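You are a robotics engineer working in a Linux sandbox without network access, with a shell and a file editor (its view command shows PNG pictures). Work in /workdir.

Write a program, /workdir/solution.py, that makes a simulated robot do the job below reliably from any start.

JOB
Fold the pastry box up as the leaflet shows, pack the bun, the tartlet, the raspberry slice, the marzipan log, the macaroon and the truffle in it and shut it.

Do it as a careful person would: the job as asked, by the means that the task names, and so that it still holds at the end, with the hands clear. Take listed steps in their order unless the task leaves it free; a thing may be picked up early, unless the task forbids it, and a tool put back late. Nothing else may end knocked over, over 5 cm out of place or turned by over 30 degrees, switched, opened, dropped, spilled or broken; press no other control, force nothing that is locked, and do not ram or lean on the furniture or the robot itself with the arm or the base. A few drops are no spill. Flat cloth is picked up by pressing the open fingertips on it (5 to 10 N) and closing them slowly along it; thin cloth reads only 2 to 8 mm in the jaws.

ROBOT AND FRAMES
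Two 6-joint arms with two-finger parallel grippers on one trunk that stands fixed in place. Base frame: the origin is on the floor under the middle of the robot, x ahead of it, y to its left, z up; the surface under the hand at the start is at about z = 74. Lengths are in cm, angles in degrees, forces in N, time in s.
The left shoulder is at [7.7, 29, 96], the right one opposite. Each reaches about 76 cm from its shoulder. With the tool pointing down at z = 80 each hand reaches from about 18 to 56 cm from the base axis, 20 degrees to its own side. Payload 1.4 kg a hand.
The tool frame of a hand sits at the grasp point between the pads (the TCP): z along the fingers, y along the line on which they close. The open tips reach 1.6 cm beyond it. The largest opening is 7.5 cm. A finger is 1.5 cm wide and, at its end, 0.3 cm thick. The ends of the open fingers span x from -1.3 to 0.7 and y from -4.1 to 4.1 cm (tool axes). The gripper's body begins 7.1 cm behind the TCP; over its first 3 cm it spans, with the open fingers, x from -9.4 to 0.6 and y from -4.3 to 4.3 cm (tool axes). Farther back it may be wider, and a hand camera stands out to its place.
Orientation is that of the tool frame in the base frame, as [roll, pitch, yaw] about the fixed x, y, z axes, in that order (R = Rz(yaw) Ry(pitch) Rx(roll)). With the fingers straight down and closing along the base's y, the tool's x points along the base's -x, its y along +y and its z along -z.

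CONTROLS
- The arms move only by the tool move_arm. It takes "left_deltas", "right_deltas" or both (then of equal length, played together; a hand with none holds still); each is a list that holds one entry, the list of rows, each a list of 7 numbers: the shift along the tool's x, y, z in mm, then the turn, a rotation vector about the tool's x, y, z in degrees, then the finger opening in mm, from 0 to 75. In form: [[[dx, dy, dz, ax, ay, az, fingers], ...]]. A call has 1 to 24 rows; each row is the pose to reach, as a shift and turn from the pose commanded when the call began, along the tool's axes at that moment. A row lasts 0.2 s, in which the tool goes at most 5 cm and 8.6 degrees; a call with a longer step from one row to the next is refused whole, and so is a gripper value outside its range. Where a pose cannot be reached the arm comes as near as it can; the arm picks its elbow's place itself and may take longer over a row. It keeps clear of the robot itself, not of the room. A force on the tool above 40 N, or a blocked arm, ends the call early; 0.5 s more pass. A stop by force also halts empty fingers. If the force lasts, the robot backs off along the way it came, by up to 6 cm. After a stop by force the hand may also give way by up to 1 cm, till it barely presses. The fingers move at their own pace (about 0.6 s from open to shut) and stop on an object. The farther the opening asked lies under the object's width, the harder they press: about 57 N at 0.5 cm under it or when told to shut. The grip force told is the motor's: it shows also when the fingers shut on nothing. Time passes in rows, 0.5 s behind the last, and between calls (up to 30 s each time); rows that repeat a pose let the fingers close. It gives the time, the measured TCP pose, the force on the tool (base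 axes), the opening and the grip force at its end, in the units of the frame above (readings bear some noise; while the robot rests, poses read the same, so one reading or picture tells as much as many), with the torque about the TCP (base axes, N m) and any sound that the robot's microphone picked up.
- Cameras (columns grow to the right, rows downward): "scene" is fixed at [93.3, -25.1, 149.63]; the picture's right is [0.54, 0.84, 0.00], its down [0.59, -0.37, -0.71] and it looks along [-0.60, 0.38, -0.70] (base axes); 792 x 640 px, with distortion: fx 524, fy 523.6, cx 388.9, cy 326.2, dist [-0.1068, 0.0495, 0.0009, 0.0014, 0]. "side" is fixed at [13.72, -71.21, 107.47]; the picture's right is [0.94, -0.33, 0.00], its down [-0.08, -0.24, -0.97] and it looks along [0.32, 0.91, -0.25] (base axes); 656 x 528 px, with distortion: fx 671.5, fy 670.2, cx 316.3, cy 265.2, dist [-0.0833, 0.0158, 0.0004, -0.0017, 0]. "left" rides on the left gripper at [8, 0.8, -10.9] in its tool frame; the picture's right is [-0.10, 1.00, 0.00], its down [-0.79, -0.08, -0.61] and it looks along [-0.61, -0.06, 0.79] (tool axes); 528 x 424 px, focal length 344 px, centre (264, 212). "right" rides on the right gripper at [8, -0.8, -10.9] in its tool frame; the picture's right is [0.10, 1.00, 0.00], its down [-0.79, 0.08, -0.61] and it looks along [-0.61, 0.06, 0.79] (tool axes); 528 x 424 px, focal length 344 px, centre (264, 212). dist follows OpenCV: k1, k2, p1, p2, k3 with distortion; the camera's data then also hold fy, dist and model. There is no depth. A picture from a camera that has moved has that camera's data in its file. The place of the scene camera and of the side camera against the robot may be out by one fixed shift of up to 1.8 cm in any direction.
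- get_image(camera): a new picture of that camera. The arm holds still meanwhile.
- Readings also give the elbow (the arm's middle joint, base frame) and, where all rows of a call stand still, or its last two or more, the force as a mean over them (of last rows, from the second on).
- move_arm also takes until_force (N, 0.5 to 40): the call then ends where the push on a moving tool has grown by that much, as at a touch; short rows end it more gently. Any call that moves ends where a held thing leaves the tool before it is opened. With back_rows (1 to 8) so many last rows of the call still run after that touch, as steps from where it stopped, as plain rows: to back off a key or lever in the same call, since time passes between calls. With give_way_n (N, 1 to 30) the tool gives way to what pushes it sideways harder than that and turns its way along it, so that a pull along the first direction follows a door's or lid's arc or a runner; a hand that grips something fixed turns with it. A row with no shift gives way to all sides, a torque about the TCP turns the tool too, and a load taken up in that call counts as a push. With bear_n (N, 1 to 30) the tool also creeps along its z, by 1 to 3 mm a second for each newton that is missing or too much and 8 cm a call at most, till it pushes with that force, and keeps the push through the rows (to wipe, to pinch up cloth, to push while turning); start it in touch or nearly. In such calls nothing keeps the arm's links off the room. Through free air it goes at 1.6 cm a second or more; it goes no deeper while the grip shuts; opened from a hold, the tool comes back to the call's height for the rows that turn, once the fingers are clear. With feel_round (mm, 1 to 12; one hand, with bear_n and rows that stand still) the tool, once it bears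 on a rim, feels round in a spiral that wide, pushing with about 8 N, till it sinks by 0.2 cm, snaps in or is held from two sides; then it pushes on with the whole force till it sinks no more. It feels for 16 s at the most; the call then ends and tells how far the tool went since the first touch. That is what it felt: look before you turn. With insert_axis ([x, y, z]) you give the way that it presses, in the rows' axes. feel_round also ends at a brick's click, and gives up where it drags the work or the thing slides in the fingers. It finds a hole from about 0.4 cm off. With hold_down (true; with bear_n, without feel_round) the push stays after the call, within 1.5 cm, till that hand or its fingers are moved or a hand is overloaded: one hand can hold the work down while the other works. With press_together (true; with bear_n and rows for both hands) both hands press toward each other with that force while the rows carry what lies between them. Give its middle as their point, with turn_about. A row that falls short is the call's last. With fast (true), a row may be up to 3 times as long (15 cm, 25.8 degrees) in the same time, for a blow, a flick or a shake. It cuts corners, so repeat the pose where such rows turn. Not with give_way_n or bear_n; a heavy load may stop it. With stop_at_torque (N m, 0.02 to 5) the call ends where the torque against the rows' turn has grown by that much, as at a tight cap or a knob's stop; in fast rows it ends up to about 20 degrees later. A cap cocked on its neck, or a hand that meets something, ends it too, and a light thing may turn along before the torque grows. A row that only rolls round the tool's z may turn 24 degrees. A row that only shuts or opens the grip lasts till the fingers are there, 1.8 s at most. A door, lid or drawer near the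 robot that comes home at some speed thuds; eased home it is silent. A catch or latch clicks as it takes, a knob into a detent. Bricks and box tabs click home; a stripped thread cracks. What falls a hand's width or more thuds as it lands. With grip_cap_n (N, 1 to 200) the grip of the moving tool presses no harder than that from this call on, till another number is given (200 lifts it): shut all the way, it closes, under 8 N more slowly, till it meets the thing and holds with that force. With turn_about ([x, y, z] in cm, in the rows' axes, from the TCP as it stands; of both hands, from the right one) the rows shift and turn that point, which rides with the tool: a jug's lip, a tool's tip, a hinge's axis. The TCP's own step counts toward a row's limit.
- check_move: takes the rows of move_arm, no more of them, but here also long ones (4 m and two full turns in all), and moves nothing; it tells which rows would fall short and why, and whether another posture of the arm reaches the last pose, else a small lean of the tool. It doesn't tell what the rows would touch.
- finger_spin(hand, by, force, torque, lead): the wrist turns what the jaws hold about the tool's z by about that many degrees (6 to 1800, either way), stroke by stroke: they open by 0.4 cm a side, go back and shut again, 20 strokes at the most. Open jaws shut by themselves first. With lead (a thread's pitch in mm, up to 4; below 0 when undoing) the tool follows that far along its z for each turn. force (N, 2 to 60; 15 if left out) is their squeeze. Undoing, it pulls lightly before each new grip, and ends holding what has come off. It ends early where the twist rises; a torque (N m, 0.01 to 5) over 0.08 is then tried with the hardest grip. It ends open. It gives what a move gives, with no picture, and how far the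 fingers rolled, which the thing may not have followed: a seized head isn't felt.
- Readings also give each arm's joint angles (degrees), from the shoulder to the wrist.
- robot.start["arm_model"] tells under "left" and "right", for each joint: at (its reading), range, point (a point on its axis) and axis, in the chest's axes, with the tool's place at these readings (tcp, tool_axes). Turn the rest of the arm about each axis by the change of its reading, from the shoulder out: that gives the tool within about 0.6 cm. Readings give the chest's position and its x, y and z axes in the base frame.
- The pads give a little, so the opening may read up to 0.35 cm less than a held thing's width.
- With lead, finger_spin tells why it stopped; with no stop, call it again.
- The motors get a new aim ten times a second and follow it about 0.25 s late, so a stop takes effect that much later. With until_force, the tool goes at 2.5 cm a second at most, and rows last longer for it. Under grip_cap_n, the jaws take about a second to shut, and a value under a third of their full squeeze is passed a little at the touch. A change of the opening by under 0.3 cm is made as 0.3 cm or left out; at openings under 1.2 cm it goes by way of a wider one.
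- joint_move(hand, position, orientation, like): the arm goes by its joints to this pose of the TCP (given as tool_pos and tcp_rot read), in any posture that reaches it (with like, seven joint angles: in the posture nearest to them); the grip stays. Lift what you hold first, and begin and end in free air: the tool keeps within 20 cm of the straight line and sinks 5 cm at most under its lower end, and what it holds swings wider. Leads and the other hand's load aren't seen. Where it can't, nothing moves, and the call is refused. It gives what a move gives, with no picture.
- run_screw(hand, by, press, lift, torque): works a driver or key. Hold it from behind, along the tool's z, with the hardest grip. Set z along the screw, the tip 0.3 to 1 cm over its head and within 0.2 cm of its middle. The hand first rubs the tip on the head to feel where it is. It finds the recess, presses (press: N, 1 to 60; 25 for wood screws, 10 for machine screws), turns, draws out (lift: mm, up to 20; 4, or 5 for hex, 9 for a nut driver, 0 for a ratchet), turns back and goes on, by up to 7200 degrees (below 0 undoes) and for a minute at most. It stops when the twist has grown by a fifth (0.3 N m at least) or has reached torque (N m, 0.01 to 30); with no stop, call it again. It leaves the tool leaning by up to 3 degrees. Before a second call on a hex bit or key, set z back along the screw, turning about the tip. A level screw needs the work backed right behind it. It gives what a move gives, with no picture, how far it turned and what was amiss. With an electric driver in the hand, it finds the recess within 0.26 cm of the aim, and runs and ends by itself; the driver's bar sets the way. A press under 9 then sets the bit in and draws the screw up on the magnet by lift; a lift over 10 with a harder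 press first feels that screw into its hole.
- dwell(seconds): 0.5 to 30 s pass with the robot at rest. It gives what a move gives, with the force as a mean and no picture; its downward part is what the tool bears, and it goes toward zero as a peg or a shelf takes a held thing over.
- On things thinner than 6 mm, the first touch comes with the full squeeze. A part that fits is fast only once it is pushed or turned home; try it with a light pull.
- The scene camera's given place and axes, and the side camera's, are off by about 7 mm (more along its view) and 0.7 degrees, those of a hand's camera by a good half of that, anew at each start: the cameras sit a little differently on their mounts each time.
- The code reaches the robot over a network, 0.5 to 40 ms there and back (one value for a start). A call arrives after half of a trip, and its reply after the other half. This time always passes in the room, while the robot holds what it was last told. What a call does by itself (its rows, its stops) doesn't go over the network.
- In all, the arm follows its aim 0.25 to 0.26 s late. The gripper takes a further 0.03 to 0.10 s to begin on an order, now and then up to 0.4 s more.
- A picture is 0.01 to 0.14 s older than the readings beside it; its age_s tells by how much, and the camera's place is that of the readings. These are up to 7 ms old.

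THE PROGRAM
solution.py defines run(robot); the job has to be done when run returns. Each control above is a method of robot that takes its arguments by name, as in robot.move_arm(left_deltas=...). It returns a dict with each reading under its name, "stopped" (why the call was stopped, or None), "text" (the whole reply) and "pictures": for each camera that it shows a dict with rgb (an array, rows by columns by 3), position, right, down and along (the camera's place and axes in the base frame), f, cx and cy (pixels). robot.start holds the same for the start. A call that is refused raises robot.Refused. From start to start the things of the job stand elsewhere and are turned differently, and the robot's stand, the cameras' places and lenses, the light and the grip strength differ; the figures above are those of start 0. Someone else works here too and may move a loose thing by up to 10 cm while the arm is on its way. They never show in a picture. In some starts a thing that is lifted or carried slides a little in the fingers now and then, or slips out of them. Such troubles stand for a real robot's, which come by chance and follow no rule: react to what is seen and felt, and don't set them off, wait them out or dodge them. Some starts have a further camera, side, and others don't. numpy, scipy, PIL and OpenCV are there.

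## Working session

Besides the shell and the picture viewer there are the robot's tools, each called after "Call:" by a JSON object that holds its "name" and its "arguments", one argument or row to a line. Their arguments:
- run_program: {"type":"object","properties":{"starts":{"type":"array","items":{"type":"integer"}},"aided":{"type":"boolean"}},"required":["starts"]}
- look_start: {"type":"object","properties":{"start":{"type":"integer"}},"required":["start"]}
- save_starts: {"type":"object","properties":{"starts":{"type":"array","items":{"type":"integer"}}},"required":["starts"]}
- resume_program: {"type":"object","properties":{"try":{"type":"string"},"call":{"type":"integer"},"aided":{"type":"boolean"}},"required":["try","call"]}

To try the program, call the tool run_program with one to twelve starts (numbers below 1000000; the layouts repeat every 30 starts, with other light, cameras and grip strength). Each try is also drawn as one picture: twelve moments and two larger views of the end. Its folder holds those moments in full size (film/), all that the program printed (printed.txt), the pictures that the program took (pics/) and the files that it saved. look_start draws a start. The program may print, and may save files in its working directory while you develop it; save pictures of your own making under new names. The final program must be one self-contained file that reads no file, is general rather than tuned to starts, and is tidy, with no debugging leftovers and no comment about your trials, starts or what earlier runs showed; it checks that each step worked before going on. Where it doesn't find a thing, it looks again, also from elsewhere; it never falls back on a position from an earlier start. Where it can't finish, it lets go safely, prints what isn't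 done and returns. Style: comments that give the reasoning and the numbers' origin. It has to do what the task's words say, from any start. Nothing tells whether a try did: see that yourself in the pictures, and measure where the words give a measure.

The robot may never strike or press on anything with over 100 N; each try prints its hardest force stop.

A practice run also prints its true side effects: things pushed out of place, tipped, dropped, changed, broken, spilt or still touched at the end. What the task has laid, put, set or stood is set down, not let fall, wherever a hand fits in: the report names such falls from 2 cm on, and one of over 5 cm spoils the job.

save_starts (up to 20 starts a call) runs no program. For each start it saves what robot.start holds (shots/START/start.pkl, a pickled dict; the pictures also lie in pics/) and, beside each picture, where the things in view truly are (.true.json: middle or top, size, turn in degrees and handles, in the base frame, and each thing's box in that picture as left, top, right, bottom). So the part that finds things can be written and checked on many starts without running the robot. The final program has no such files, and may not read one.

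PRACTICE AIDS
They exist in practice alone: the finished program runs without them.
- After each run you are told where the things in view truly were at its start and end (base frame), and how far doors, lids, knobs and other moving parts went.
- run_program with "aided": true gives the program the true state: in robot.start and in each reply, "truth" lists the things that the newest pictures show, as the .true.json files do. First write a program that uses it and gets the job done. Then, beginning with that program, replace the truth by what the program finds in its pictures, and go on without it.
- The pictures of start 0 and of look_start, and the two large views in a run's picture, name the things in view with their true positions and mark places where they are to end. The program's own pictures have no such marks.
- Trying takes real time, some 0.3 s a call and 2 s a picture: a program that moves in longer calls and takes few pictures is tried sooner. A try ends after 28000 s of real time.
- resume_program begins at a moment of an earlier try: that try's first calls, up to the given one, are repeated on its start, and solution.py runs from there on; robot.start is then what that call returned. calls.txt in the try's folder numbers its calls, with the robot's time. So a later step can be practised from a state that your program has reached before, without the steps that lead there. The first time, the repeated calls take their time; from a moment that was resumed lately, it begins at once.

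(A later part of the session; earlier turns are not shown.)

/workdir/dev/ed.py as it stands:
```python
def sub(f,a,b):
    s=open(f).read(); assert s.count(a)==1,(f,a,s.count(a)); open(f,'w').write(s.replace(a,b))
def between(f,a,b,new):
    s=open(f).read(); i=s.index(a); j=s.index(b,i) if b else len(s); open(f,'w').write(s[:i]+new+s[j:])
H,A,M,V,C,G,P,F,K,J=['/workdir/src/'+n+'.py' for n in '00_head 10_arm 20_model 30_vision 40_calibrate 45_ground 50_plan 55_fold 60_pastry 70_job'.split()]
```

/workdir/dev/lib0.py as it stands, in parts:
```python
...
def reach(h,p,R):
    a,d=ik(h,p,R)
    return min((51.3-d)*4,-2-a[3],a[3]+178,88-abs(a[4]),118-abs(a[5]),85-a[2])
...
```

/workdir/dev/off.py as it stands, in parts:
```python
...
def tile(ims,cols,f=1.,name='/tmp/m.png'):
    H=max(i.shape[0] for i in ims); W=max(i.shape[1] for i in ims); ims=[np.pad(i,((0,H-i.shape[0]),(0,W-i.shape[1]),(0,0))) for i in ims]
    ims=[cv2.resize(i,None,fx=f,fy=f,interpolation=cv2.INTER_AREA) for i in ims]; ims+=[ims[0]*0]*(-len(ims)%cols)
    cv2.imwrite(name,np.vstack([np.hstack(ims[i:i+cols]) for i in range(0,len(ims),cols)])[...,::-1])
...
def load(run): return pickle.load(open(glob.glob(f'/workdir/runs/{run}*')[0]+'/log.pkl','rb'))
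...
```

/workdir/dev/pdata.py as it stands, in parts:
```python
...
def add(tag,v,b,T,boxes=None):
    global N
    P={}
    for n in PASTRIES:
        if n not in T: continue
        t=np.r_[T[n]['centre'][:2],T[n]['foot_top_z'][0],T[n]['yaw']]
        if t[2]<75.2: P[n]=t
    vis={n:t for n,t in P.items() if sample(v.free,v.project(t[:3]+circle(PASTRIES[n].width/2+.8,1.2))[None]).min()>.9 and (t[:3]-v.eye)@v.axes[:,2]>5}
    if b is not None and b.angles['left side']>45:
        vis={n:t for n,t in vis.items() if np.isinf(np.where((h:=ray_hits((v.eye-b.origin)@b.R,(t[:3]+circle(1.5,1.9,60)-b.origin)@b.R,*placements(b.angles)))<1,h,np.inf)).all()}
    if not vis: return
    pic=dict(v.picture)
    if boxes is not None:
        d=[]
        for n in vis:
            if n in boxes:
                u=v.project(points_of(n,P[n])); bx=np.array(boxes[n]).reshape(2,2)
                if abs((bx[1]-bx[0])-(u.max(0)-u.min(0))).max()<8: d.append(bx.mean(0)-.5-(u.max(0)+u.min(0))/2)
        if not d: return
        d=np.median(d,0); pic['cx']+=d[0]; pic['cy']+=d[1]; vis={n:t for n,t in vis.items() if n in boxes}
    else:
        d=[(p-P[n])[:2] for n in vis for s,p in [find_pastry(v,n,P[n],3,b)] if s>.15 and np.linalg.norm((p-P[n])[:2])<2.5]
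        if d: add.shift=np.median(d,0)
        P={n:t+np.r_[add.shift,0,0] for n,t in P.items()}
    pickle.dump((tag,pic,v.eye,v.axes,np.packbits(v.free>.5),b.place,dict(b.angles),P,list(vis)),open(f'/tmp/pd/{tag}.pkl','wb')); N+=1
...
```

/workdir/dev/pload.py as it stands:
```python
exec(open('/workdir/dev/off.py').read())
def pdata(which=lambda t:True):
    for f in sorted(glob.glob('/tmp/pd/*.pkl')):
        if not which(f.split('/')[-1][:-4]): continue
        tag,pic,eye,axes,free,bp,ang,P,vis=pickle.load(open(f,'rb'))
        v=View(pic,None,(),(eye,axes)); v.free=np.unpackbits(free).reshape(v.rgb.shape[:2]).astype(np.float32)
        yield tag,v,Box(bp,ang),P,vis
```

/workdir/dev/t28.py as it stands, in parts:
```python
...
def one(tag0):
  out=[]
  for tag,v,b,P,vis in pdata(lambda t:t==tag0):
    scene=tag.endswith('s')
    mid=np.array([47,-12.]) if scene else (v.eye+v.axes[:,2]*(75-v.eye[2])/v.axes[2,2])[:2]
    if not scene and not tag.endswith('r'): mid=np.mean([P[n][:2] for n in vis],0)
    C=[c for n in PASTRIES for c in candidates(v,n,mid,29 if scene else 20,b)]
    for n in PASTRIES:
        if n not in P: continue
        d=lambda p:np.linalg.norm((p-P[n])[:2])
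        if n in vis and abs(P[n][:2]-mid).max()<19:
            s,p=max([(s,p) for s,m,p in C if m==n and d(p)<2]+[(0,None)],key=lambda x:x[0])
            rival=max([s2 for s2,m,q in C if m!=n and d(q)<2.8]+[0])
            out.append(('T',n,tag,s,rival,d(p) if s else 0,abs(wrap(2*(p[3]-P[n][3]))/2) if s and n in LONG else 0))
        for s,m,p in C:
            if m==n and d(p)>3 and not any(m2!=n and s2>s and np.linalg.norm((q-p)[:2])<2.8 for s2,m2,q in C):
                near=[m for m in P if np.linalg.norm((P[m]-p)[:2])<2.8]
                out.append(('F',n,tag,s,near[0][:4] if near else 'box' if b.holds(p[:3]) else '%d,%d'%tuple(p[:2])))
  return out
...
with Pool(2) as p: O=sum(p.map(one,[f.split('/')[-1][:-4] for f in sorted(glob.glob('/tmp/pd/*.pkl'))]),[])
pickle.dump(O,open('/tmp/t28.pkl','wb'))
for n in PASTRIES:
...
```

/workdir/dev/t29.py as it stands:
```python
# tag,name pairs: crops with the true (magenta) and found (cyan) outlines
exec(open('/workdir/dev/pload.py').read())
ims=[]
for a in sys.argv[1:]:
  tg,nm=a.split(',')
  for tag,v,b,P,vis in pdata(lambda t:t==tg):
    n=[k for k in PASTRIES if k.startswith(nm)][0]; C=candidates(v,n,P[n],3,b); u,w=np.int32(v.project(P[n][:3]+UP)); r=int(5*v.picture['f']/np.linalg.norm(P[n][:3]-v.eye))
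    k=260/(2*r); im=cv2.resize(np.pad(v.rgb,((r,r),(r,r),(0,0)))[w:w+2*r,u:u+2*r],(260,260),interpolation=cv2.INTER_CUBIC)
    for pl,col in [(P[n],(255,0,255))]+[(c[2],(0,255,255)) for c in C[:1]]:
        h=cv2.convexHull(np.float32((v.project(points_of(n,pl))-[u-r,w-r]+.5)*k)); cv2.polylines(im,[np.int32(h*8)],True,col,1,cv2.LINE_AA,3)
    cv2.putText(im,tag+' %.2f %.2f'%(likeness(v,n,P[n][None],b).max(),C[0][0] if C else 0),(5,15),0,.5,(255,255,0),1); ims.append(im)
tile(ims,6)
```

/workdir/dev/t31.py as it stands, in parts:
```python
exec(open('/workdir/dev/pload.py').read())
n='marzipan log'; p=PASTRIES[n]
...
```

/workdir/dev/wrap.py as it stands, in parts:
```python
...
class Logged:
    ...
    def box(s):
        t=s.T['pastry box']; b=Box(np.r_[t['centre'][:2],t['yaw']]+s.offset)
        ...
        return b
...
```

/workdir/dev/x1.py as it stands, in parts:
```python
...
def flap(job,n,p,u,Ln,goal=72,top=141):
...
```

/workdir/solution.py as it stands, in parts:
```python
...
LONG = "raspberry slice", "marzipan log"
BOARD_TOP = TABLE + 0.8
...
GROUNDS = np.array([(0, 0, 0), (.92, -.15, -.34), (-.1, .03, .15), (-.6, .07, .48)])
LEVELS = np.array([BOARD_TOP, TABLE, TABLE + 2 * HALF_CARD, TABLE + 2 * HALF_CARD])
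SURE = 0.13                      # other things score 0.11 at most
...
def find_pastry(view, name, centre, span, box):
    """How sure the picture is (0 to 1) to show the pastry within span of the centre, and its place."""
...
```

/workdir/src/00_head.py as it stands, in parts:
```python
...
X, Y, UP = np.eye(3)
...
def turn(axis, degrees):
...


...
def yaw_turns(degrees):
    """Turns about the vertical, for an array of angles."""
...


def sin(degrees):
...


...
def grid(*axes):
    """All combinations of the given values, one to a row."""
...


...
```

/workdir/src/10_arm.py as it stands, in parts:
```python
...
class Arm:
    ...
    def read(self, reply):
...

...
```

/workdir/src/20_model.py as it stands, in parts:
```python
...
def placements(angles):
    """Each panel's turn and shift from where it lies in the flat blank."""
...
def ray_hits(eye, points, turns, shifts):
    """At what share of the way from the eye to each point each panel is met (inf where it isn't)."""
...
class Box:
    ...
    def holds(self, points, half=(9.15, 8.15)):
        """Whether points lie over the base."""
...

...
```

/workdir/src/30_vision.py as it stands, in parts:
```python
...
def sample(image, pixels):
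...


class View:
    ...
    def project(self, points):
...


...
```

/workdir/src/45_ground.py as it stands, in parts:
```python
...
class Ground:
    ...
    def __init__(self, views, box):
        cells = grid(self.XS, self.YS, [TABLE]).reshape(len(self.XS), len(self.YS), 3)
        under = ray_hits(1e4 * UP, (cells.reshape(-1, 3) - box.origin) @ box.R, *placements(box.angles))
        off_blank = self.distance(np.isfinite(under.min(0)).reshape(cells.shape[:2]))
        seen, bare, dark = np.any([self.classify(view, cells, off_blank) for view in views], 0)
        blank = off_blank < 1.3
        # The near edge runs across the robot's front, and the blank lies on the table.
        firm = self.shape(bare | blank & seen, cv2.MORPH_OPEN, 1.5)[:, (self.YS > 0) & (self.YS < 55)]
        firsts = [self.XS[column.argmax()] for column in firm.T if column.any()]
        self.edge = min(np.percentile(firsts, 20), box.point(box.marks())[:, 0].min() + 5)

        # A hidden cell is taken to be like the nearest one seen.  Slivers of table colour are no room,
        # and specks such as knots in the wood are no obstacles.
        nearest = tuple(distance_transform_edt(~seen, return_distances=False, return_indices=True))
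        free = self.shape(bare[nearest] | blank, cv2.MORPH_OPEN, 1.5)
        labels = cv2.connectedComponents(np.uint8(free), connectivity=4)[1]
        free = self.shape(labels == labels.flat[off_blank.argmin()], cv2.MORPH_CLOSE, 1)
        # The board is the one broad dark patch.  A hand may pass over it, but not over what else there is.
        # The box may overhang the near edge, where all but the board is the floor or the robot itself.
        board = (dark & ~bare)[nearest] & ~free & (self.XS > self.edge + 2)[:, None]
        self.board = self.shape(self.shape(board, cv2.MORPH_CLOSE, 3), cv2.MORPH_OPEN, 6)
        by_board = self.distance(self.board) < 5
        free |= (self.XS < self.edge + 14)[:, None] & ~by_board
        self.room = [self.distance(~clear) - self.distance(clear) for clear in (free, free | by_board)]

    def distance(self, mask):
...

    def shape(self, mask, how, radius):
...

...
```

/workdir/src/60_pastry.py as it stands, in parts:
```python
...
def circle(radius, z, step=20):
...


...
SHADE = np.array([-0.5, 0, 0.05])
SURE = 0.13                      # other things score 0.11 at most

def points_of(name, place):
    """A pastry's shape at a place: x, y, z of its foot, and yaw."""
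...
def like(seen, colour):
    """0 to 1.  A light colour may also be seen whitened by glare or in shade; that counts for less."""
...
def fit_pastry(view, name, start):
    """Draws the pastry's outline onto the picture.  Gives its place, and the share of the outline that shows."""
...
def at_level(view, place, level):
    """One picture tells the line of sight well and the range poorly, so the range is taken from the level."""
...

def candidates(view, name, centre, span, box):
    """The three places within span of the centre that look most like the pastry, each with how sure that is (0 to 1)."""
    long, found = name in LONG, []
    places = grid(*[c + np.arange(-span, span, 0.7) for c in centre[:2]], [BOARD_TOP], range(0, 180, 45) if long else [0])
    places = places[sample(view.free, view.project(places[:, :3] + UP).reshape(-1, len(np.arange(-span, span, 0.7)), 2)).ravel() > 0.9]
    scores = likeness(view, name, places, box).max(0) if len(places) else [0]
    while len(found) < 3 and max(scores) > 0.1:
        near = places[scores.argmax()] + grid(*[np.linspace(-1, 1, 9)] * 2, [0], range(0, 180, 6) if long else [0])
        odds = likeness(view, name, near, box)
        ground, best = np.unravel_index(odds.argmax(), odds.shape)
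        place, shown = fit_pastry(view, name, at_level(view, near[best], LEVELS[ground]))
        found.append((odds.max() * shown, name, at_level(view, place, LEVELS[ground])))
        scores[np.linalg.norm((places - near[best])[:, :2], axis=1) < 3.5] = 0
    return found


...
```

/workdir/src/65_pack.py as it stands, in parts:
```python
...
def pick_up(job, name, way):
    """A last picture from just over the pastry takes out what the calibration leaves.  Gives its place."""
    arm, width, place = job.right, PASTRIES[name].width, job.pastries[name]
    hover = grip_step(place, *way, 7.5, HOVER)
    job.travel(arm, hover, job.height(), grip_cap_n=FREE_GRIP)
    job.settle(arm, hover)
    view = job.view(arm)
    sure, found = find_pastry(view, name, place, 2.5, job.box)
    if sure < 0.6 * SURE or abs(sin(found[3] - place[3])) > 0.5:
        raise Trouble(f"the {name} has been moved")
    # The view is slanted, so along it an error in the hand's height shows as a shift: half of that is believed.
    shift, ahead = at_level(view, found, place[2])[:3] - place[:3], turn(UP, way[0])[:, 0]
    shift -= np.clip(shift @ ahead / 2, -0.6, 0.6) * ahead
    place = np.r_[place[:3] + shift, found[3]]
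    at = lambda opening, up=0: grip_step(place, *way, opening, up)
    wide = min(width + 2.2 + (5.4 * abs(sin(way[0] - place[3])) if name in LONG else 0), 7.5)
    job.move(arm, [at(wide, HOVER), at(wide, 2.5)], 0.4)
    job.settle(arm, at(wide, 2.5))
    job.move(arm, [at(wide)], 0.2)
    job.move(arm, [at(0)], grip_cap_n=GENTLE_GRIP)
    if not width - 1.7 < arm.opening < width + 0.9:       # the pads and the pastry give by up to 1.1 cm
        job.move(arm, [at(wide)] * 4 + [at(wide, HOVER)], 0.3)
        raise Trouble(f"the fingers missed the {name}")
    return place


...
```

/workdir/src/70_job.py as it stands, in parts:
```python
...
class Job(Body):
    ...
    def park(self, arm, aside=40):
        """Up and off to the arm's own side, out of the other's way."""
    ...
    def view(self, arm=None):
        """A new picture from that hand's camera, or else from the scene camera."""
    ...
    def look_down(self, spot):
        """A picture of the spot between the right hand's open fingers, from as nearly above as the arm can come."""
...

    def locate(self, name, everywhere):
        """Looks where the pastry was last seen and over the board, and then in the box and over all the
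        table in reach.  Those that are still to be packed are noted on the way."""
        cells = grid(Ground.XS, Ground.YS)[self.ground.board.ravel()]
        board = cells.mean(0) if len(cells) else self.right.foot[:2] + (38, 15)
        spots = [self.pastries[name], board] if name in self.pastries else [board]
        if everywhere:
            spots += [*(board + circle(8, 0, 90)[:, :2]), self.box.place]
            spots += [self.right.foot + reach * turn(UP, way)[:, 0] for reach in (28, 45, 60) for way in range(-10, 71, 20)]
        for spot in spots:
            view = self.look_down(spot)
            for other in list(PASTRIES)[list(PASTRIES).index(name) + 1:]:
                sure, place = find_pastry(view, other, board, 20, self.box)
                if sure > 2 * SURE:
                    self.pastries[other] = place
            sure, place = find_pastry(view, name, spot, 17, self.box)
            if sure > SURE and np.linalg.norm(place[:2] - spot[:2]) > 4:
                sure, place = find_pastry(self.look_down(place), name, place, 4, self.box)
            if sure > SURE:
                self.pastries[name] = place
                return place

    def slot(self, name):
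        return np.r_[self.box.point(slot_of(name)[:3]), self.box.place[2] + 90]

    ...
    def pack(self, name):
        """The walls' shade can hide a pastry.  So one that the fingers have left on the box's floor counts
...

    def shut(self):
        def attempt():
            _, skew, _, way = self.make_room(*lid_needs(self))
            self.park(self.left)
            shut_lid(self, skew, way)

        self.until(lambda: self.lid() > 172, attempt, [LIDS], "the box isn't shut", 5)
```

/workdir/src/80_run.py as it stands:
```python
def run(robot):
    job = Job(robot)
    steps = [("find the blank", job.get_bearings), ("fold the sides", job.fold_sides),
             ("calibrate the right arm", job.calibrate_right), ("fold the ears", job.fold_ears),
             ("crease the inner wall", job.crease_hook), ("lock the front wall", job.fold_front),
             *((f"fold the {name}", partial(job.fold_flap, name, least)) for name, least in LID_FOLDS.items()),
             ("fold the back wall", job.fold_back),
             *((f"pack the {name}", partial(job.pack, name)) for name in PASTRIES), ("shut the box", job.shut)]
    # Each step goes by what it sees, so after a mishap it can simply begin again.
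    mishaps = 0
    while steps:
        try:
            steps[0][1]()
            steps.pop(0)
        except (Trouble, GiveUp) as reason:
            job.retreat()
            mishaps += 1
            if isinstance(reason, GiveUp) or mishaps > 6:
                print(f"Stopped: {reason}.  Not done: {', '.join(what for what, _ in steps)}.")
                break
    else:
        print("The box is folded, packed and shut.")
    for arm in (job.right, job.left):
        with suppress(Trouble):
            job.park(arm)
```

```bash
cd /workdir; python - <<'EOF'
exec(open('/workdir/dev/ed.py').read())
between(K,'# A pastry has points','LONG =','''# A pastry has points that span its shape, patches of points with the colours that they may show, and
# points round it, all from the middle of its foot with x along it.  A colour is log brightness (less
# the board's), log(red / green) and log(green / blue).
Pastry = namedtuple("Pastry", "width slot shape patches ring")


def round_pastry(slot, profile, colours, *patches):
    radius, top = np.max(profile, 0)
    skin = np.r_[circle(0.55 * radius, top - 0.15, 45), circle(0.82 * radius, 1.5, 30)]
    return Pastry(2 * radius, slot, np.concatenate([circle(*ring) for ring in profile]), [(skin, colours), *patches],
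                  circle(radius + 0.5, 0, 24))


def long_pastry(slot, section, colours, ends):
    """5.4 cm long, with the given cross section."""
    half, top = section.max(0)[:2]
    rows = lambda *xs: grid(xs, np.array([-0.75, -0.25, 0.25, 0.75]) * half, [0.85 * top])
    ring = np.r_[grid((-2.2, -1.1, 0, 1.1, 2.2), (-half - 0.55, half + 0.55), [0]), grid((-3.3, 3.3), (-1, 0, 1), [0])]
    return Pastry(2 * half, slot, np.array([(x, y, z) for x in (-2.7, 2.7) for y, z, _ in section]),
                  [(rows(-1.3, -0.45, 0.45, 1.3), colours), (rows(-2.4, -2, 2, 2.4), ends)], ring)


# Second colours are those in shade or in glare.
CRUST, ICING, CUSTARD = [(.42, .28, .58), (0, .3, .7)], [(.8, .05, .08)], [(.55, .15, 1.2), (.75, .1, .65)]
PINK, GREEN, ALMOND = [(.85, .3, -.07), (.9, .17, -.03)], [(.58, -.15, .49)], [(.62, .15, .33)]
CHOCOLATE, GLAZE = [(-.25, .29, .28)], [(-.35, .31, .32), (.25, .07, .1)]
# The slots leave a finger's room between the pastries, and keep them clear of the lid's wings and flap.
PASTRIES = {
    "bun": round_pastry((-4.3, 3), [(2.2, 0), (2.5, .5), (2.4, 1.2), (1.7, 1.8), (.9, 2)], CRUST, (circle(0.35, 2, 60), ICING)),
    "tartlet": round_pastry((-4.3, -3.1), [(2.1, 0), (2.5, 1.6)], CUSTARD),
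    "raspberry slice": long_pastry((0.9, -3), grid((-1.6, 1.6), (0, 1.8), [0]), PINK, PINK),
    "marzipan log": long_pastry((0.6, 3.4), (circle(1, 0, 30) + Y) * [1.3, 1.1, 0], GREEN, GLAZE),
    "macaroon": round_pastry((5.2, 2), [(1.9, 0), (1.9, .9), (1.4, 1.7), (.5, 2.2)], ALMOND),
    "truffle": round_pastry((5.4, -3.3), [(1.1, 0), (1.65, .7), (1.55, 1.4), (.7, 2.1)], CHOCOLATE),
}
''')
between(K,'def like(','def outline_evidence','''def like(seen, colours):
    """How well each row of pixels matches one of the colours, 0 to 1."""
    colours = np.float32(colours)[:, None, None]
    return np.exp(-0.5 * (((seen - colours) / ([0.3, 0.055, 0.08] + abs(colours) * [0, 0.05, 0.22])) ** 2).sum(-1).min(0)).mean(1)


def ring_round(view, name, places):
    """Pixels just outside the pastry's outline: by its foot on the camera's side, and by its top beyond."""
    ring, sight = PASTRIES[name].ring @ yaw_turns(-places[:, 3]), (places[:, None, :3] - view.eye) * [1, 1, 0]
    beyond = (ring * sight).sum(2, keepdims=True) / np.linalg.norm(sight, axis=2, keepdims=True)
    return view.project(places[:, None, :3] + ring + np.clip(0.9 + beyond / 2, 0, 1.8) * UP)


def likeness(view, name, places, box):
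    """For each ground and place, 0 to 1: how much more the top than what lies round it is coloured like
    that pastry.  What lies round it also tells the light, and something of the camera's cast."""
    points, colours = zip(*PASTRIES[name].patches)
    pixels = [ring_round(view, name, places)] + [view.project(places[:, None, :3] + p @ yaw_turns(-places[:, 3])) for p in points]
    clear = sample(view.free, np.concatenate(pixels, 1)).mean(1) ** 2
    ring, *skins = (sample(view.colours, uv) for uv in pixels)
    boxed, round_it, scores = box.holds(places[:, :3]), np.median(ring, 1), []
    for ground, odds in zip(GROUNDS, (~boxed, 0.7 * ~boxed, boxed)):          # the board is likelier than the table
        cast = ((round_it - ground) * [1, 0.4, 0.4])[:, None]
        gains = [like(skin - cast, colour) - (colour is not ICING) * like(ring - cast, colour[:1]) for skin, colour in zip(skins, colours)]
        fitting = np.exp(-0.5 * (((round_it - ground)[:, 1:] / [0.12, 0.25]) ** 2).sum(1))
        scores.append(odds * clear * fitting * np.minimum(0.6 * gains[0] + 0.4 * gains[-1], 2 * gains[0]))
    return np.array(scores)


''')
EOF
OMP_NUM_THREADS=1 python dev/t28.py
```

```text
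bun hand  49 med 0.56 low 0.09/58:779 0.18/58:785 0.20/58:767 0.21/58:773 0.28/s25r | false 0.09/s109r/57,-55 0.09/s105r/31,-63 0.09/s122r/55,-53 0.09/s122r/55,-57
bun scene 35 med 0.53 low 0.17/s115s 0.35/s7s 0.38/s2s 0.39/s3s 0.43/s122s | false 0.21/s19s/19,-40 0.17/s122s/20,-41 0.17/s105s/74,-39 0.16/s136s/37,-40
      err med 0.20 1.5/58:779 1.1/s8r 0.6/58:820 yaw  beaten ['58:779']
tartl hand  53 med 0.63 low 0.28/58:805 0.28/s22r 0.37/58:802 0.37/59:736 0.39/s20r | false 0.06/58:963/47,21 0.05/s110r/32,-23 0.05/58:860/56,-5 0.05/58:942/45,25
tartl scene 35 med 0.65 low 0.22/s3s 0.24/s115s 0.43/s122s 0.46/s104s 0.47/s19s | false 0.09/s114s/55,-33 0.07/s105s/20,-14 0.07/s103s/75,-42 0.07/s132s/29,-37
      err med 0.26 1.2/58:904 1.0/58:836 0.9/s128r yaw  beaten []
raspb hand  65 med 0.73 low 0.27/56:866 0.27/s128r 0.33/s104r 0.34/s107r 0.41/58:963 | false 0.17/14:751/30,-7 0.09/58:802/55,0 0.09/58:770/55,1 0.08/58:776/55,1
raspb scene 42 med 0.68 low 0.24/s23s 0.32/s2s 0.36/s121s 0.39/s20s 0.47/s115s | false 0.20/s130s/41,-12 0.16/s133s/63,-25 0.10/s108s/30,-28 0.07/s122s/19,-34
      err med 0.18 1.2/58:904 0.8/59:861 0.6/s104r yaw [(17, '56:866'), (7, 's128r'), (4, 's133r'), (4, 's127r')] beaten []
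marzi hand  74 med 0.40 low 0.10/41:745 0.11/41:709 0.16/s19r 0.17/59:811 0.18/s127r | false 
marzi scene 44 med 0.31 low 0.14/s105s 0.15/s122s 0.16/s8s 0.18/s7s 0.19/s135s | false 
      err med 0.16 1.2/58:904 0.8/58:942 0.7/s128r yaw [(28, '41:745'), (28, '41:709'), (26, '59:811'), (6, 's20r')] beaten []
macar hand  43 med 0.59 low 0.00/58:942 0.00/58:963 0.22/58:931 0.33/s104r 0.37/s128r | false 0.36/s120r/42,-46 0.23/58:942/42,24 0.19/58:891/42,24 0.19/s0r/38,-37
macar scene 38 med 0.45 low 0.26/s130s 0.29/s110s 0.31/s136s 0.32/s28s 0.34/s19s | false 0.17/s133s/64,-4 0.16/s5s/30,-17 0.16/s26s/38,5 0.16/s18s/40,-15
      err med 0.18 1.1/58:931 1.0/s100r 0.9/s128r yaw  beaten ['58:942', '58:963']
truff hand  57 med 0.52 low 0.24/s19r 0.27/s12r 0.28/s101r 0.29/s107r 0.31/58:963 | false 0.14/41:733/box 0.13/59:861/box 0.12/59:720/box 0.12/s14r/35,-6
truff scene 45 med 0.60 low 0.31/s13s 0.34/s137s 0.38/s17s 0.39/s103s 0.40/s1s | false 0.18/s114s/45,4 0.15/s2s/74,-40 0.15/s27s/51,-14 0.14/s130s/34,4
      err med 0.15 0.8/s107r 0.8/s29r 0.7/s128r yaw  beaten []
81.11061954498291
```

```bash
cd /workdir; python - <<'EOF'
exec(open('/workdir/dev/ed.py').read())
sub(K,'''    boxed, round_it, scores = box.holds(places[:, :3]), np.median(ring, 1), []
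''','''    boxed, round_it, scores = box.holds(places[:, :3]), ground_of(ring), []
''')
sub(K,'def likeness(','''def ground_of(rings):
    """The darker part of each ring, but for the darkest: at the board's edge that is still the board."""
    count = rings.shape[1]
    return np.take_along_axis(rings, rings[..., :1].argsort(1)[:, count // 4:count // 2 + 1], 1).mean(1)


def likeness(''')
EOF
OMP_NUM_THREADS=1 python dev/t28.py; python dev/t29.py 59:811,marz 56:866,rasp s19r,marz s127r,marz 58:779,bun 58:931,maca 58:942,maca 58:963,maca 58:963,truf 58:963,marz s104r,maca s19r,truf
```

```text
bun hand  49 med 0.51 low 0.30/58:767 0.30/56:893 0.31/58:773 0.31/58:779 0.31/58:785 | false 0.10/s111r/53,-39 0.10/s2r/43,-44 0.10/s122r/55,-47 0.09/59:842/44,13
bun scene 35 med 0.47 low 0.31/s7s 0.34/s2s 0.37/s126s 0.38/s122s 0.40/s115s | false 0.16/s19s/19,-40 0.11/s105s/74,-38 0.10/s139s/71,-35 0.10/s19s/71,-35
      err med 0.20 1.1/s8r 0.6/58:820 0.6/58:942 yaw  beaten []
tartl hand  53 med 0.68 low 0.39/s22r 0.42/59:805 0.42/58:805 0.43/59:791 0.44/s19r | false 0.08/s120r/24,-61 0.06/s111r/27,-58 0.05/s110r/33,-23 0.04/58:931/41,6
tartl scene 35 med 0.65 low 0.27/s115s 0.29/s3s 0.41/s122s 0.47/s19s 0.49/s104s | false 0.07/s133s/64,-41 0.06/s25s/25,1 0.04/s103s/75,-42 0.02/s28s/64,-8
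      err med 0.26 1.2/58:904 1.0/58:836 0.9/s128r yaw  beaten []
raspb hand  65 med 0.73 low 0.18/58:942 0.21/58:904 0.25/s128r 0.29/59:746 0.31/s104r | false 0.11/59:794/22,-9 0.08/58:776/55,1 0.05/s118r/53,-8 0.05/14:769/40,-10
raspb scene 42 med 0.69 low 0.13/s23s 0.27/s20s 0.29/s121s 0.31/s2s 0.51/s127s | false 0.10/s108s/30,-28 0.07/s114s/55,-8 0.07/s29s/29,-11 0.04/s17s/29,-6
      err med 0.18 1.3/58:904 1.0/s104r 0.5/14:751 yaw [(33, '58:904'), (22, '58:942'), (15, '59:746'), (9, 's128r')] beaten []
marzi hand  74 med 0.41 low 0.09/41:745 0.11/41:709 0.20/s19r 0.23/s127r 0.26/s107r | false 
marzi scene 44 med 0.30 low 0.15/s105s 0.15/s122s 0.19/s8s 0.20/s135s 0.21/s7s | false 
      err med 0.16 1.2/58:904 0.8/58:942 0.7/s128r yaw [(28, '41:745'), (28, '41:709'), (8, '59:714'), (7, '58:782')] beaten []
macar hand  43 med 0.55 low 0.00/58:942 0.00/58:963 0.21/59:842 0.24/s104r 0.34/s128r | false 0.33/s120r/42,-46 0.22/58:963/44,25 0.20/58:891/42,24 0.15/58:873/box
macar scene 38 med 0.44 low 0.24/s130s 0.27/s110s 0.29/s136s 0.29/s28s 0.32/s114s | false 0.15/s121s/59,7 0.15/s110s/46,-5 0.15/s5s/30,-17 0.14/s7s/73,12
      err med 0.21 1.1/58:931 1.0/s100r 0.9/s128r yaw  beaten ['58:942', '58:963']
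truff hand  57 med 0.56 low 0.27/59:847 0.29/s19r 0.30/58:963 0.31/s107r 0.31/14:816 | false 0.16/41:733/box 0.16/s14r/35,-6 0.14/s104r/35,-6 0.13/58:762/54,-15
truff scene 45 med 0.61 low 0.34/s137s 0.39/s13s 0.40/s17s 0.41/s103s 0.44/s24s | false 0.20/s114s/45,4 0.18/s122s/55,-15 0.16/s130s/34,4 0.15/s133s/53,-9
      err med 0.17 1.2/58:949 0.8/s29r 0.7/s128r yaw  beaten []
82.03508019447327
```

View /tmp/m.png

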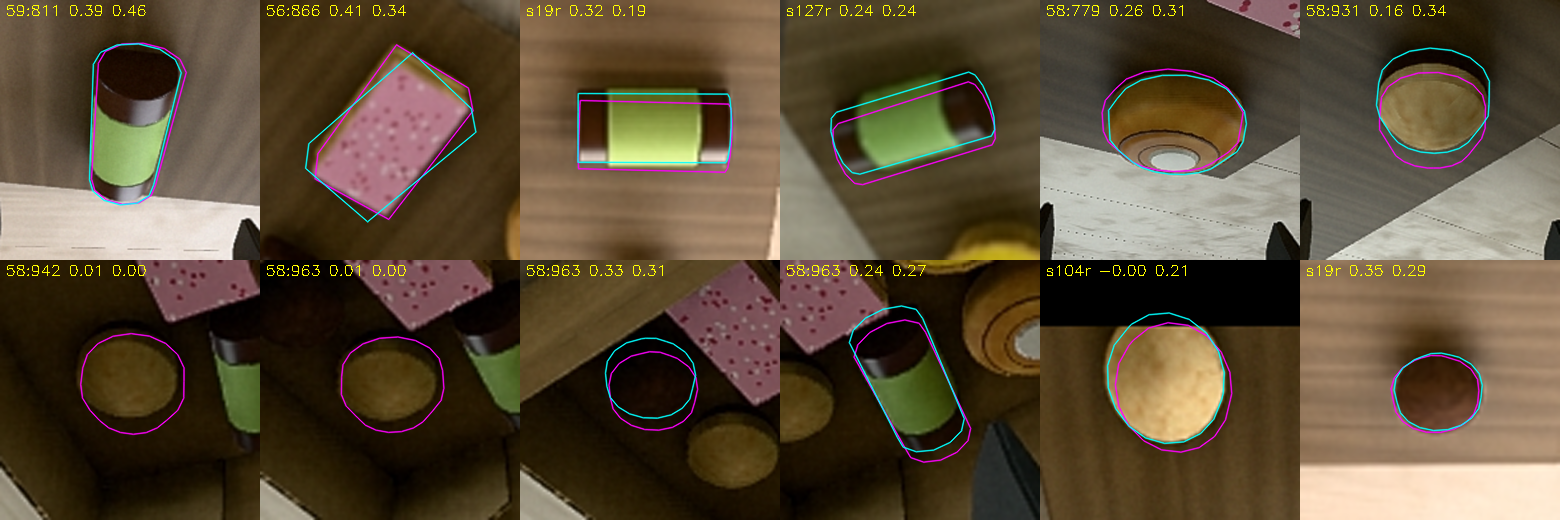

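```bash
cd /workdir; cat > dev/t32.py <<'EOF'
exec(open('/workdir/dev/pload.py').read())
O=pickle.load(open('/tmp/t28.pkl','rb')); F=sorted([o for o in O if o[0]=='F' and ',' in o[4]],key=lambda o:-o[3])[:12]; ims=[]
for _,n,tg,s,at in F:
  for tag,v,b,P,vis in pdata(lambda t:t==tg):
    p=np.r_[eval(at),74.8,0]; C=candidates(v,n,p,2,b); u,w=np.int32(v.project(p[:3]+UP)); r=int(12*v.picture['f']/np.linalg.norm(p[:3]-v.eye))
    k=260/(2*r); im=cv2.resize(np.pad(v.rgb,((r,r),(r,r),(0,0)))[w:w+2*r,u:u+2*r],(260,260),interpolation=cv2.INTER_CUBIC)
    for pl,col in [(c[2],(0,255,255)) for c in C[:1]]:
        h=cv2.convexHull(np.float32((v.project(points_of(n,pl))-[u-r,w-r]+.5)*k)); cv2.polylines(im,[np.int32(h*8)],True,col,1,cv2.LINE_AA,3)
    cv2.putText(im,tag+' %s %.2f'%(n[:4],s),(5,15),0,.5,(255,255,0),1); ims.append(im)
tile(ims,6)
EOF
python dev/t32.py; grep -n "def ray_hits" -A16 src/20_model.py; grep -n "class Box" -A40 src/20_model.py
```

```text
99:def ray_hits(eye, points, turns, shifts):
100-    """At what share of the way from the eye to each point each panel is met (inf where it isn't)."""
101-    shares = np.full((len(NAMES), len(points)), np.inf)
102-    for index, (normals, limits) in enumerate(BOUNDS):
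103-        start, ways = (eye - shifts[index]) @ turns[index], (points - eye) @ turns[index]
104-        share = -start[2] / np.where(abs(ways[:, 2]) < 1e-9, 1e-9, ways[:, 2])
105-        inside = ((start[:2] + share[:, None] * ways[:, :2]) @ normals.T - limits).max(1) < 0.05
106-        shares[index] = np.where(inside & (share > 0), share, np.inf)
107-    return shares
108-
109-
110-class Box:
111-    """Where the box is believed to be (x, y, yaw) and how far each crease is folded."""
112-
113-    def __init__(self, place, angles=None):
114-        self.place = np.array(place, float)
115-        self.angles = dict(angles or dict.fromkeys(NAMES, 0.0))
110:class Box:
111-    """Where the box is believed to be (x, y, yaw) and how far each crease is folded."""
112-
113-    def __init__(self, place, angles=None):
114-        self.place = np.array(place, float)
115-        self.angles = dict(angles or dict.fromkeys(NAMES, 0.0))
116-
117-    def copy(self):
118-        return Box(self.place, self.angles)
119-
120-    @property
121-    def R(self):
122-        return turn(UP, self.place[2])
123-
124-    @property
125-    def origin(self):
126-        return np.array([*self.place[:2], TABLE + HALF_CARD])
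127-
128-    def point(self, local):
129-        return self.origin + np.asarray(local, float) @ self.R.T
130-
131-    def holds(self, points, half=(9.15, 8.15)):
132-        """Whether points lie over the base."""
133-        return (abs((points - self.origin) @ self.R)[..., :2] < half).all(-1)
134-
135-    def step(self, step):
136-        """A step given in the box's frame, in the base frame."""
137-        turned = lambda v: None if v is None else self.R @ v
138-        return Step(self.point(step.tip), self.R @ step.R, step.opening, turned(step.force),
139-                    None if step.at is None else self.point(step.at), turned(step.moment))
140-
141-    def marks(self, points=MARK_POINT, panels=MARK_PANEL):
142-        """Points of the flat blank, where the folds have taken them (in the box's frame)."""
143-        turns, shifts = placements(self.angles)
144-        return np.einsum("nij,nj->ni", turns[panels], points) + shifts[panels]
145-
146-
```

View /tmp/m.png

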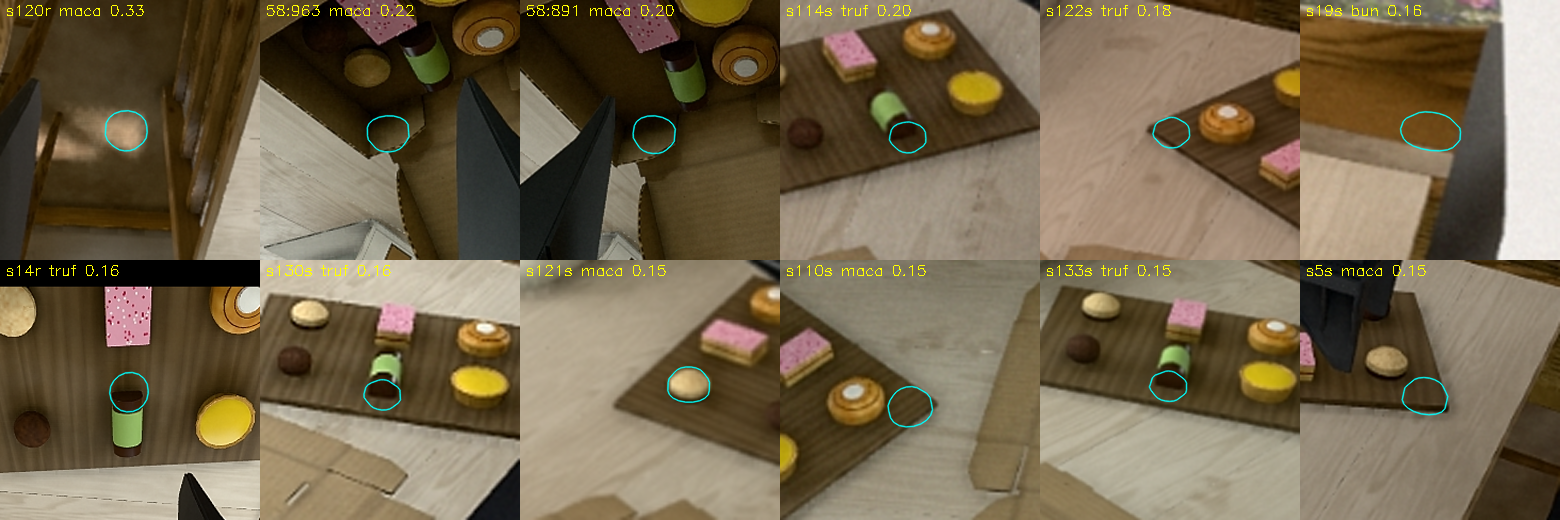

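```bash
cd /workdir; python - <<'EOF'
exec(open('/workdir/dev/ed.py').read()); PK='/workdir/src/65_pack.py'
between(K,'def candidates',None,'''def candidates(view, name, spots, box):
    """The three places at these spots that look most like the pastry, each with how sure that is (0 to 1)."""
    long, found = name in LONG, []
    places = np.concatenate([np.c_[spots, np.full(len(spots), yaw)] for yaw in ((0, 60, 120) if long else [0])])
    scores = likeness(view, name, places, box).max(0) if len(places) else [0]
    while len(found) < 3 and max(scores) > 0.1:
        near = places[scores.argmax()] + grid(*[np.linspace(-1, 1, 9)] * 2, [0], range(0, 180, 6) if long else [0])
        odds = likeness(view, name, near, box)
        ground, best = np.unravel_index(odds.argmax(), odds.shape)
        place, shown = fit_pastry(view, name, at_level(view, near[best], LEVELS[ground]))
        found.append((odds.max() * shown, name, at_level(view, place, LEVELS[ground])))
        scores[np.linalg.norm((places - near[best])[:, :2], axis=1) < 3.5] = 0
    return found


def spots_in_view(view, centre, span, box):
    spots = grid(*[c + np.arange(-span, span, 0.8) for c in centre[:2]], [BOARD_TOP])
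    eye, tops = ((points - box.origin) @ box.R for points in (view.eye, spots + 1.5 * UP))
    return spots[(sample(view.free, view.project(spots + UP)[None])[0] > 0.9) & (ray_hits(eye, tops, *placements(box.angles)).min(0) > 1)]


def find_pastries(view, centre, span, box, least=SURE):
    """The places of the pastries that show within span of the centre.  The surest choose first, so that
    none is taken for another."""
    spots, found = spots_in_view(view, centre, span, box), {}
    for sure, name, place in sorted((c for name in PASTRIES for c in candidates(view, name, spots, box)), key=lambda c: -c[0]):
        if sure > least and name not in found and all(np.linalg.norm((place - other)[:2]) > 3.5 for other in found.values()):
            found[name] = place
    return found


''')
sub(K,'SURE = 0.13                      # other things score 0.11 at most','SURE = 0.19                      # pastries mostly score 0.3 to 0.7, and other things under 0.17')
sub(PK,'''    sure, found = find_pastry(view, name, place, 2.5, job.box)
    if sure < 0.6 * SURE or abs(sin(found[3] - place[3])) > 0.5:
''','''    found = find_pastries(view, place, 2.5, job.box, 0.7 * SURE).get(name)
    if found is None or abs(sin(found[3] - place[3])) > 0.5:
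''')
between(J,'    def locate(','    def slot(','''    def left_out(self):
        """The pastries that the scene camera sees outside the box, in the right arm's reach."""
        for arm in (self.left, self.right):
            self.park(arm)
        found = find_pastries(self.view(), self.right.foot[:2] + (39, 22), 36, self.box)
        return {name: place for name, place in found.items() if not self.box.holds(place[:3])}

    def spots_for(self, name, everywhere):
        """Where the pastry was last seen, where the scene camera sees it, and then the box and all the table in reach."""
        if name in self.pastries:
            yield self.pastries[name]
        yield from (place for other, place in self.left_out().items() if other == name)
        if everywhere:
            yield self.box.place
            yield from (self.right.foot + reach * turn(UP, way)[:, 0] for reach in (42, 56, 25) for way in range(-15, 66, 20))

    def locate(self, name, everywhere):
        """A pastry is measured near the middle of a picture.  Those still to be packed are noted on the way."""
        later = list(PASTRIES)[list(PASTRIES).index(name) + 1:]
        for spot in self.spots_for(name, everywhere):
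            for _ in range(2):
                found = find_pastries(self.look_down(spot), spot, 20, self.box)
                self.pastries.update({other: found[other] for other in found if other in later and not self.box.holds(found[other][:3])})
                if name not in found:
                    break
                if np.linalg.norm(found[name][:2] - spot[:2]) < 5:
                    self.pastries[name] = found[name]
                    return found[name]
                spot = found[name]

''')
sub(J,'''    def shut(self):
''','''    def pack_strays(self):
        """A last look round, in case one has come out again or the box was moved under it."""
        for name, place in self.left_out().items():
            found = find_pastries(self.look_down(place), place, 5, self.box, 1.5 * SURE)
            if name in found and not self.box.holds(found[name][:3]):
                self.pastries[name] = found[name]
                self.pack(name)

    def shut(self):
''')
sub('/workdir/src/80_run.py','''for name in PASTRIES), ("shut the box", job.shut)]''','''for name in PASTRIES),
             ("check that all are packed", job.pack_strays), ("shut the box", job.shut)]''')
sub(G,'''        self.board = self.shape(self.shape(board, cv2.MORPH_CLOSE, 3), cv2.MORPH_OPEN, 6)
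        by_board = self.distance(self.board) < 5
''','''        by_board = self.distance(self.shape(self.shape(board, cv2.MORPH_CLOSE, 3), cv2.MORPH_OPEN, 6)) < 5
''')
sub('/workdir/dev/t28.py','C=[c for n in PASTRIES for c in candidates(v,n,mid,29 if scene else 20,b)]','sp=spots_in_view(v,mid,36 if scene else 20,b); C=[c for n in PASTRIES for c in candidates(v,n,sp,b)]')
s=open('/workdir/dev/t28.py').read().replace('np.linalg.norm((q-p)[:2])<2.8','np.linalg.norm((q-p)[:2])<3.5').replace('[47,-12.]','[45,-8.]'); open('/workdir/dev/t28.py','w').write(s)
for f in('t29','t32'):
    s=open(f'/workdir/dev/{f}.py').read().replace('candidates(v,n,P[n],3,b)','candidates(v,n,spots_in_view(v,P[n],3,b),b)').replace('candidates(v,n,p,2,b)','candidates(v,n,spots_in_view(v,p,2,b),b)'); open(f'/workdir/dev/{f}.py','w').write(s)
sub('/workdir/dev/pdata.py',"for s,p in [find_pastry(v,n,P[n],3,b)] if s>.15 and","for p in [find_pastries(v,P[n],3,b).get(n)] if p is not None and")
EOF
OMP_NUM_THREADS=1 python dev/t28.py; cat dev/xlib.py dev/build.py dev/x3.py dev/x9.py
```

```text
bun hand  49 med 0.50 low 0.28/58:779 0.29/s25r 0.31/58:767 0.31/58:785 0.31/58:773 | false 0.10/s122r/55,-47 0.09/59:842/44,13 0.08/s105r/45,-39 0.08/41:774/45,14
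bun scene 30 med 0.49 low 0.31/s7s 0.31/s119s 0.34/s2s 0.37/s122s 0.40/s134s | false 0.18/s19s/19,-40 0.14/s109s/62,-44 0.14/s115s/14,20 0.11/s139s/70,-35
      err med 0.19 1.1/s8r 0.6/58:820 0.6/58:942 yaw  beaten []
tartl hand  53 med 0.64 low 0.40/59:805 0.40/s22r 0.42/59:791 0.43/58:805 0.45/56:891 | false 0.06/s111r/27,-58 0.05/s120r/24,-61 0.05/s110r/32,-23 0.05/58:931/41,6
tartl scene 32 med 0.64 low 0.29/s3s 0.46/s104s 0.47/s19s 0.50/s7s 0.55/s139s | false 0.06/s25s/25,1 0.04/s111s/81,-42 0.04/s111s/11,-12 0.04/s103s/76,-42
      err med 0.26 1.2/58:904 1.0/58:836 0.9/s128r yaw  beaten []
raspb hand  65 med 0.72 low 0.04/s104r 0.25/58:942 0.36/s128r 0.39/58:963 0.44/56:874 | false 0.10/56:866/40,-15 0.09/s22r/45,-19 0.05/14:769/40,-10 0.05/41:731/46,23
raspb scene 43 med 0.69 low 0.13/s23s 0.31/s20s 0.32/s121s 0.41/s2s 0.48/s127s | false 0.11/s114s/54,-9 0.06/s136s/36,-22 0.05/s103s/62,-24 0.04/s132s/42,-13
      err med 0.18 1.7/s104r 1.2/58:904 0.6/56:874 yaw [(45, 's104r'), (9, '58:942'), (7, 's128r'), (5, 's136r')] beaten []
marzi hand  74 med 0.41 low 0.11/41:745 0.14/41:709 0.20/s127r 0.23/s107r 0.25/s119r | false 
marzi scene 41 med 0.33 low 0.14/s105s 0.16/s122s 0.18/s8s 0.22/s135s 0.23/s4s | false 
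      err med 0.17 1.2/58:904 0.8/58:942 0.7/s128r yaw [(73, '41:745'), (26, '41:709'), (7, '58:782'), (7, '58:776')] beaten []
macar hand  43 med 0.55 low 0.00/58:942 0.00/58:963 0.00/s104r 0.20/59:842 0.34/s128r | false 0.32/s120r/42,-46 0.16/s14r/29,11 0.14/58:873/box 0.13/58:836/box
macar scene 36 med 0.45 low 0.19/s28s 0.27/s110s 0.28/s136s 0.31/s130s 0.32/s14s | false 0.32/s111s/10,11 0.21/s7s/75,20 0.15/s121s/59,7 0.15/s5s/30,-17
      err med 0.17 1.1/58:931 1.0/s100r 0.9/s128r yaw  beaten ['58:942', '58:963']
truff hand  57 med 0.56 low 0.29/58:963 0.30/59:847 0.30/s19r 0.31/s107r 0.33/s12r | false 0.15/41:733/box 0.13/58:942/box 0.12/41:731/box 0.11/58:891/box
truff scene 43 med 0.60 low 0.35/s137s 0.40/s13s 0.41/s17s 0.41/s103s 0.44/s24s | false 0.18/s122s/55,-15 0.14/s100s/34,4 0.14/s25s/58,-45 0.13/s7s/53,-23
      err med 0.16 1.2/58:949 0.8/s29r 0.8/58:963 yaw  beaten []
67.61724948883057
# tracing of the real program
def _trace(owner,name,after=None,before=None):
    f=owner[name] if isinstance(owner,dict) else getattr(owner,name)
    def g(*a,**k):
        if before: before(*a,**k)
        try: out=f(*a,**k)
        except Trouble as e:
            if before: say('>> Trouble in',name,str(e)[:110])
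            raise
        if after: after(out,*a,**k)
        return out
    if isinstance(owner,dict): owner[name]=g
    else: setattr(owner,name,g)
def _short(a): return ' '.join((f'H{x.point[0]:.0f},{x.point[1]:.0f}f{x.flip}' if isinstance(x,Hinge) else f'{x:.0f}' if isinstance(x,float) else x.side if isinstance(x,Arm) else str(x)) for x in a)
for _n in('pinch_up','overfold','flatten','fold_ear','hold_down','scoop_hook','lift_front','raise_front','lock_front','lift_lid','raise_back','shut_lid'):
    _trace(globals(),_n,before=lambda job,*a,_n=_n,**k: say('>>',job.robot.n,_n,_short(a)))
def _looked(out,job,*g):
    r=job.robot; names=[n for x in g for n in x[-1]]; f=job.last
    if 'pastry box' not in r.T: return say('>>',r.n,'look',job.box.place,*[f'{SHORT[n]}={job.box.angles[n]:.0f}' for n in names],f's{f.support:.2f}')
    b=r.box(); e=job.box.place-b.place; e[2]=wrap(e[2])
    say('>>',r.n,'look @%.1f,%.1f,%.0f err %.1f,%.1f,%.1f'%(*job.box.place,*e),*[f'{SHORT[n]}={job.box.angles[n]:.0f}/{b.angles[n]:.0f}' for n in NAMES[1:] if n in names or abs(job.box.angles[n]-b.angles[n])>6],f's{f.support:.2f}')
    if 'wall top' in names and len(names)==1: b.angles['wall top']+=b.angles['inner wall']
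    if TRUE_ANGLES: job.box.angles.update({n:b.angles[n] for n in names})
_trace(Job,'look',after=_looked)
_trace(Job,'slide',before=lambda job,h,a,path: say('>>',job.robot.n,'slide',_short([h]),path[-1].round(0),len(path)))
_trace(globals(),'plan_slide',after=lambda out,*a: say('>> plan %.2f'%out[0]))
_trace(globals(),'comfort',after=lambda out,g,b,p,n: len(p)==1 and out[0][0]<.55 and say('>> comfort %.2f'%out[0][0]))
_trace(Job,'calibrate',after=lambda out,job,arm,d: say('>>',job.robot.n,'cal',arm.side,out,arm.calibration[:9].round(1)))
_trace(globals(),'solve_calibration',after=lambda out,arm,s,*a: say('>> mis',out[2].round(1)))
_trace(Job,'approach',before=lambda *a: None)
def _bear(out,job):
    r=job.robot
    if 'pastry box' in r.T: r.offset=job.box.place-r.box().place; r.offset[2]=wrap(r.offset[2])
    say('>> bearings',job.box.place,r.offset,'edge',job.ground.edge)
_trace(Job,'get_bearings',after=_bear)
def _true(job,n):
    t=job.robot.T.get(n); return None if t is None else np.r_[t['centre'][:2]+job.robot.offset[:2],t['foot_top_z'][0],t['yaw']]
def _perr(job,n,p):
    t=_true(job,n)
    if t is None or p is None: return ''
    e=p-t; e[3]=wrap(2*e[3])/2*(n in LONG); k=job.robot.T[n]['tilt']
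    return ('e%.1f,%.1f'%tuple(e[:2]) if abs(e[:2]).max()>.65 else '')+(' z%.1f'%e[2] if abs(e[2])>.25 else '')+(' a%.0f'%e[3] if abs(e[3])>10 else '')+(' tilt%d'%k if k>5 else '')
_trace(Job,'locate',after=lambda out,job,n,**k: say('>> P',job.robot.n,n[:3],'?' if out is None else ('in ' if job.box.holds(out[:3]) else '')+_perr(job,n,out)))
_trace(globals(),'choose_grip',after=lambda out,job,n,p: say('>> grip %.2f'%out[0],out[1] and np.round(out[1]),out[2]) or out[0]<.6 and say('>> P grip%.1f'%out[0]))
_trace(globals(),'pick_up',after=lambda out,job,n,w: say('>> P pick',_perr(job,n,out),'o%.1f'%job.right.opening),before=lambda *a:None)
_trace(globals(),'carry',before=lambda *a:None)
_trace(globals(),'set_down',before=lambda *a:None)
_trace(Job,'box_has_stayed',after=lambda out,job: out or say('>> P BOX MOVED'))
TRUE_ANGLES=False
STAGES=dict(bearings=lambda j:j.get_bearings(),sides=lambda j:j.fold_sides(),rcal=lambda j:j.calibrate_right(),ears=lambda j:j.fold_ears(),hook=lambda j:j.crease_hook(),front=lambda j:j.fold_front(),
  wings=lambda j:[j.fold_flap(n,86) for n in('left lid wing','right lid wing')],flap=lambda j:j.fold_flap('lid flap',74),back=lambda j:j.fold_back(),pack=lambda j:[j.pack(n) for n in PASTRIES],shut=lambda j:j.shut())
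def stages(job,a,b):
    k=list(STAGES)
    for n in k[k.index(a):k.index(b)+1]: STAGES[n](job); job.robot.mark(n)
import sys,glob,pickle,base64
src=''.join(open(f).read() for f in sorted(glob.glob('/workdir/src/*.py')))
res=None
if len(sys.argv)>2:
    d=glob.glob(f'/workdir/runs/{sys.argv[2]}*')[0]; M=pickle.load(open(d+'/marks.pkl','rb'))
    if sys.argv[3].isdigit():
        n=int(sys.argv[3]); D=pickle.loads(max([m for m in M.values() if m[0]<=n],key=lambda m:m[0])[1]); log=pickle.load(open(d+'/log.pkl','rb'))
        st=[e for e in log if e[0]==n+1][0][4]; D['T']=[e for e in log if e[0]==n][0][5]; D['box']=(st['place'],st['angles']); D['arms']=st.get('arms') or [dict(calibration=c,sure=False) for c in st['cal']]; b=pickle.dumps(D)
    else: n,b=M[sys.argv[3]]
    res=(n,base64.b64encode(b).decode()); print('resume',d.split('/')[-1],n)
code=src+open('/workdir/dev/wrap.py').read()+open('/workdir/dev/xlib.py').read()+f'\nRESUME={res!r}\n'+open(f'/workdir/dev/{sys.argv[1]}.py').read()
compile(code,'s','exec'); open('/workdir/solution.py','w').write(code)
def main(job): stages(job,'bearings','shut')
def main(job): stages(job,'pack','shut')
```

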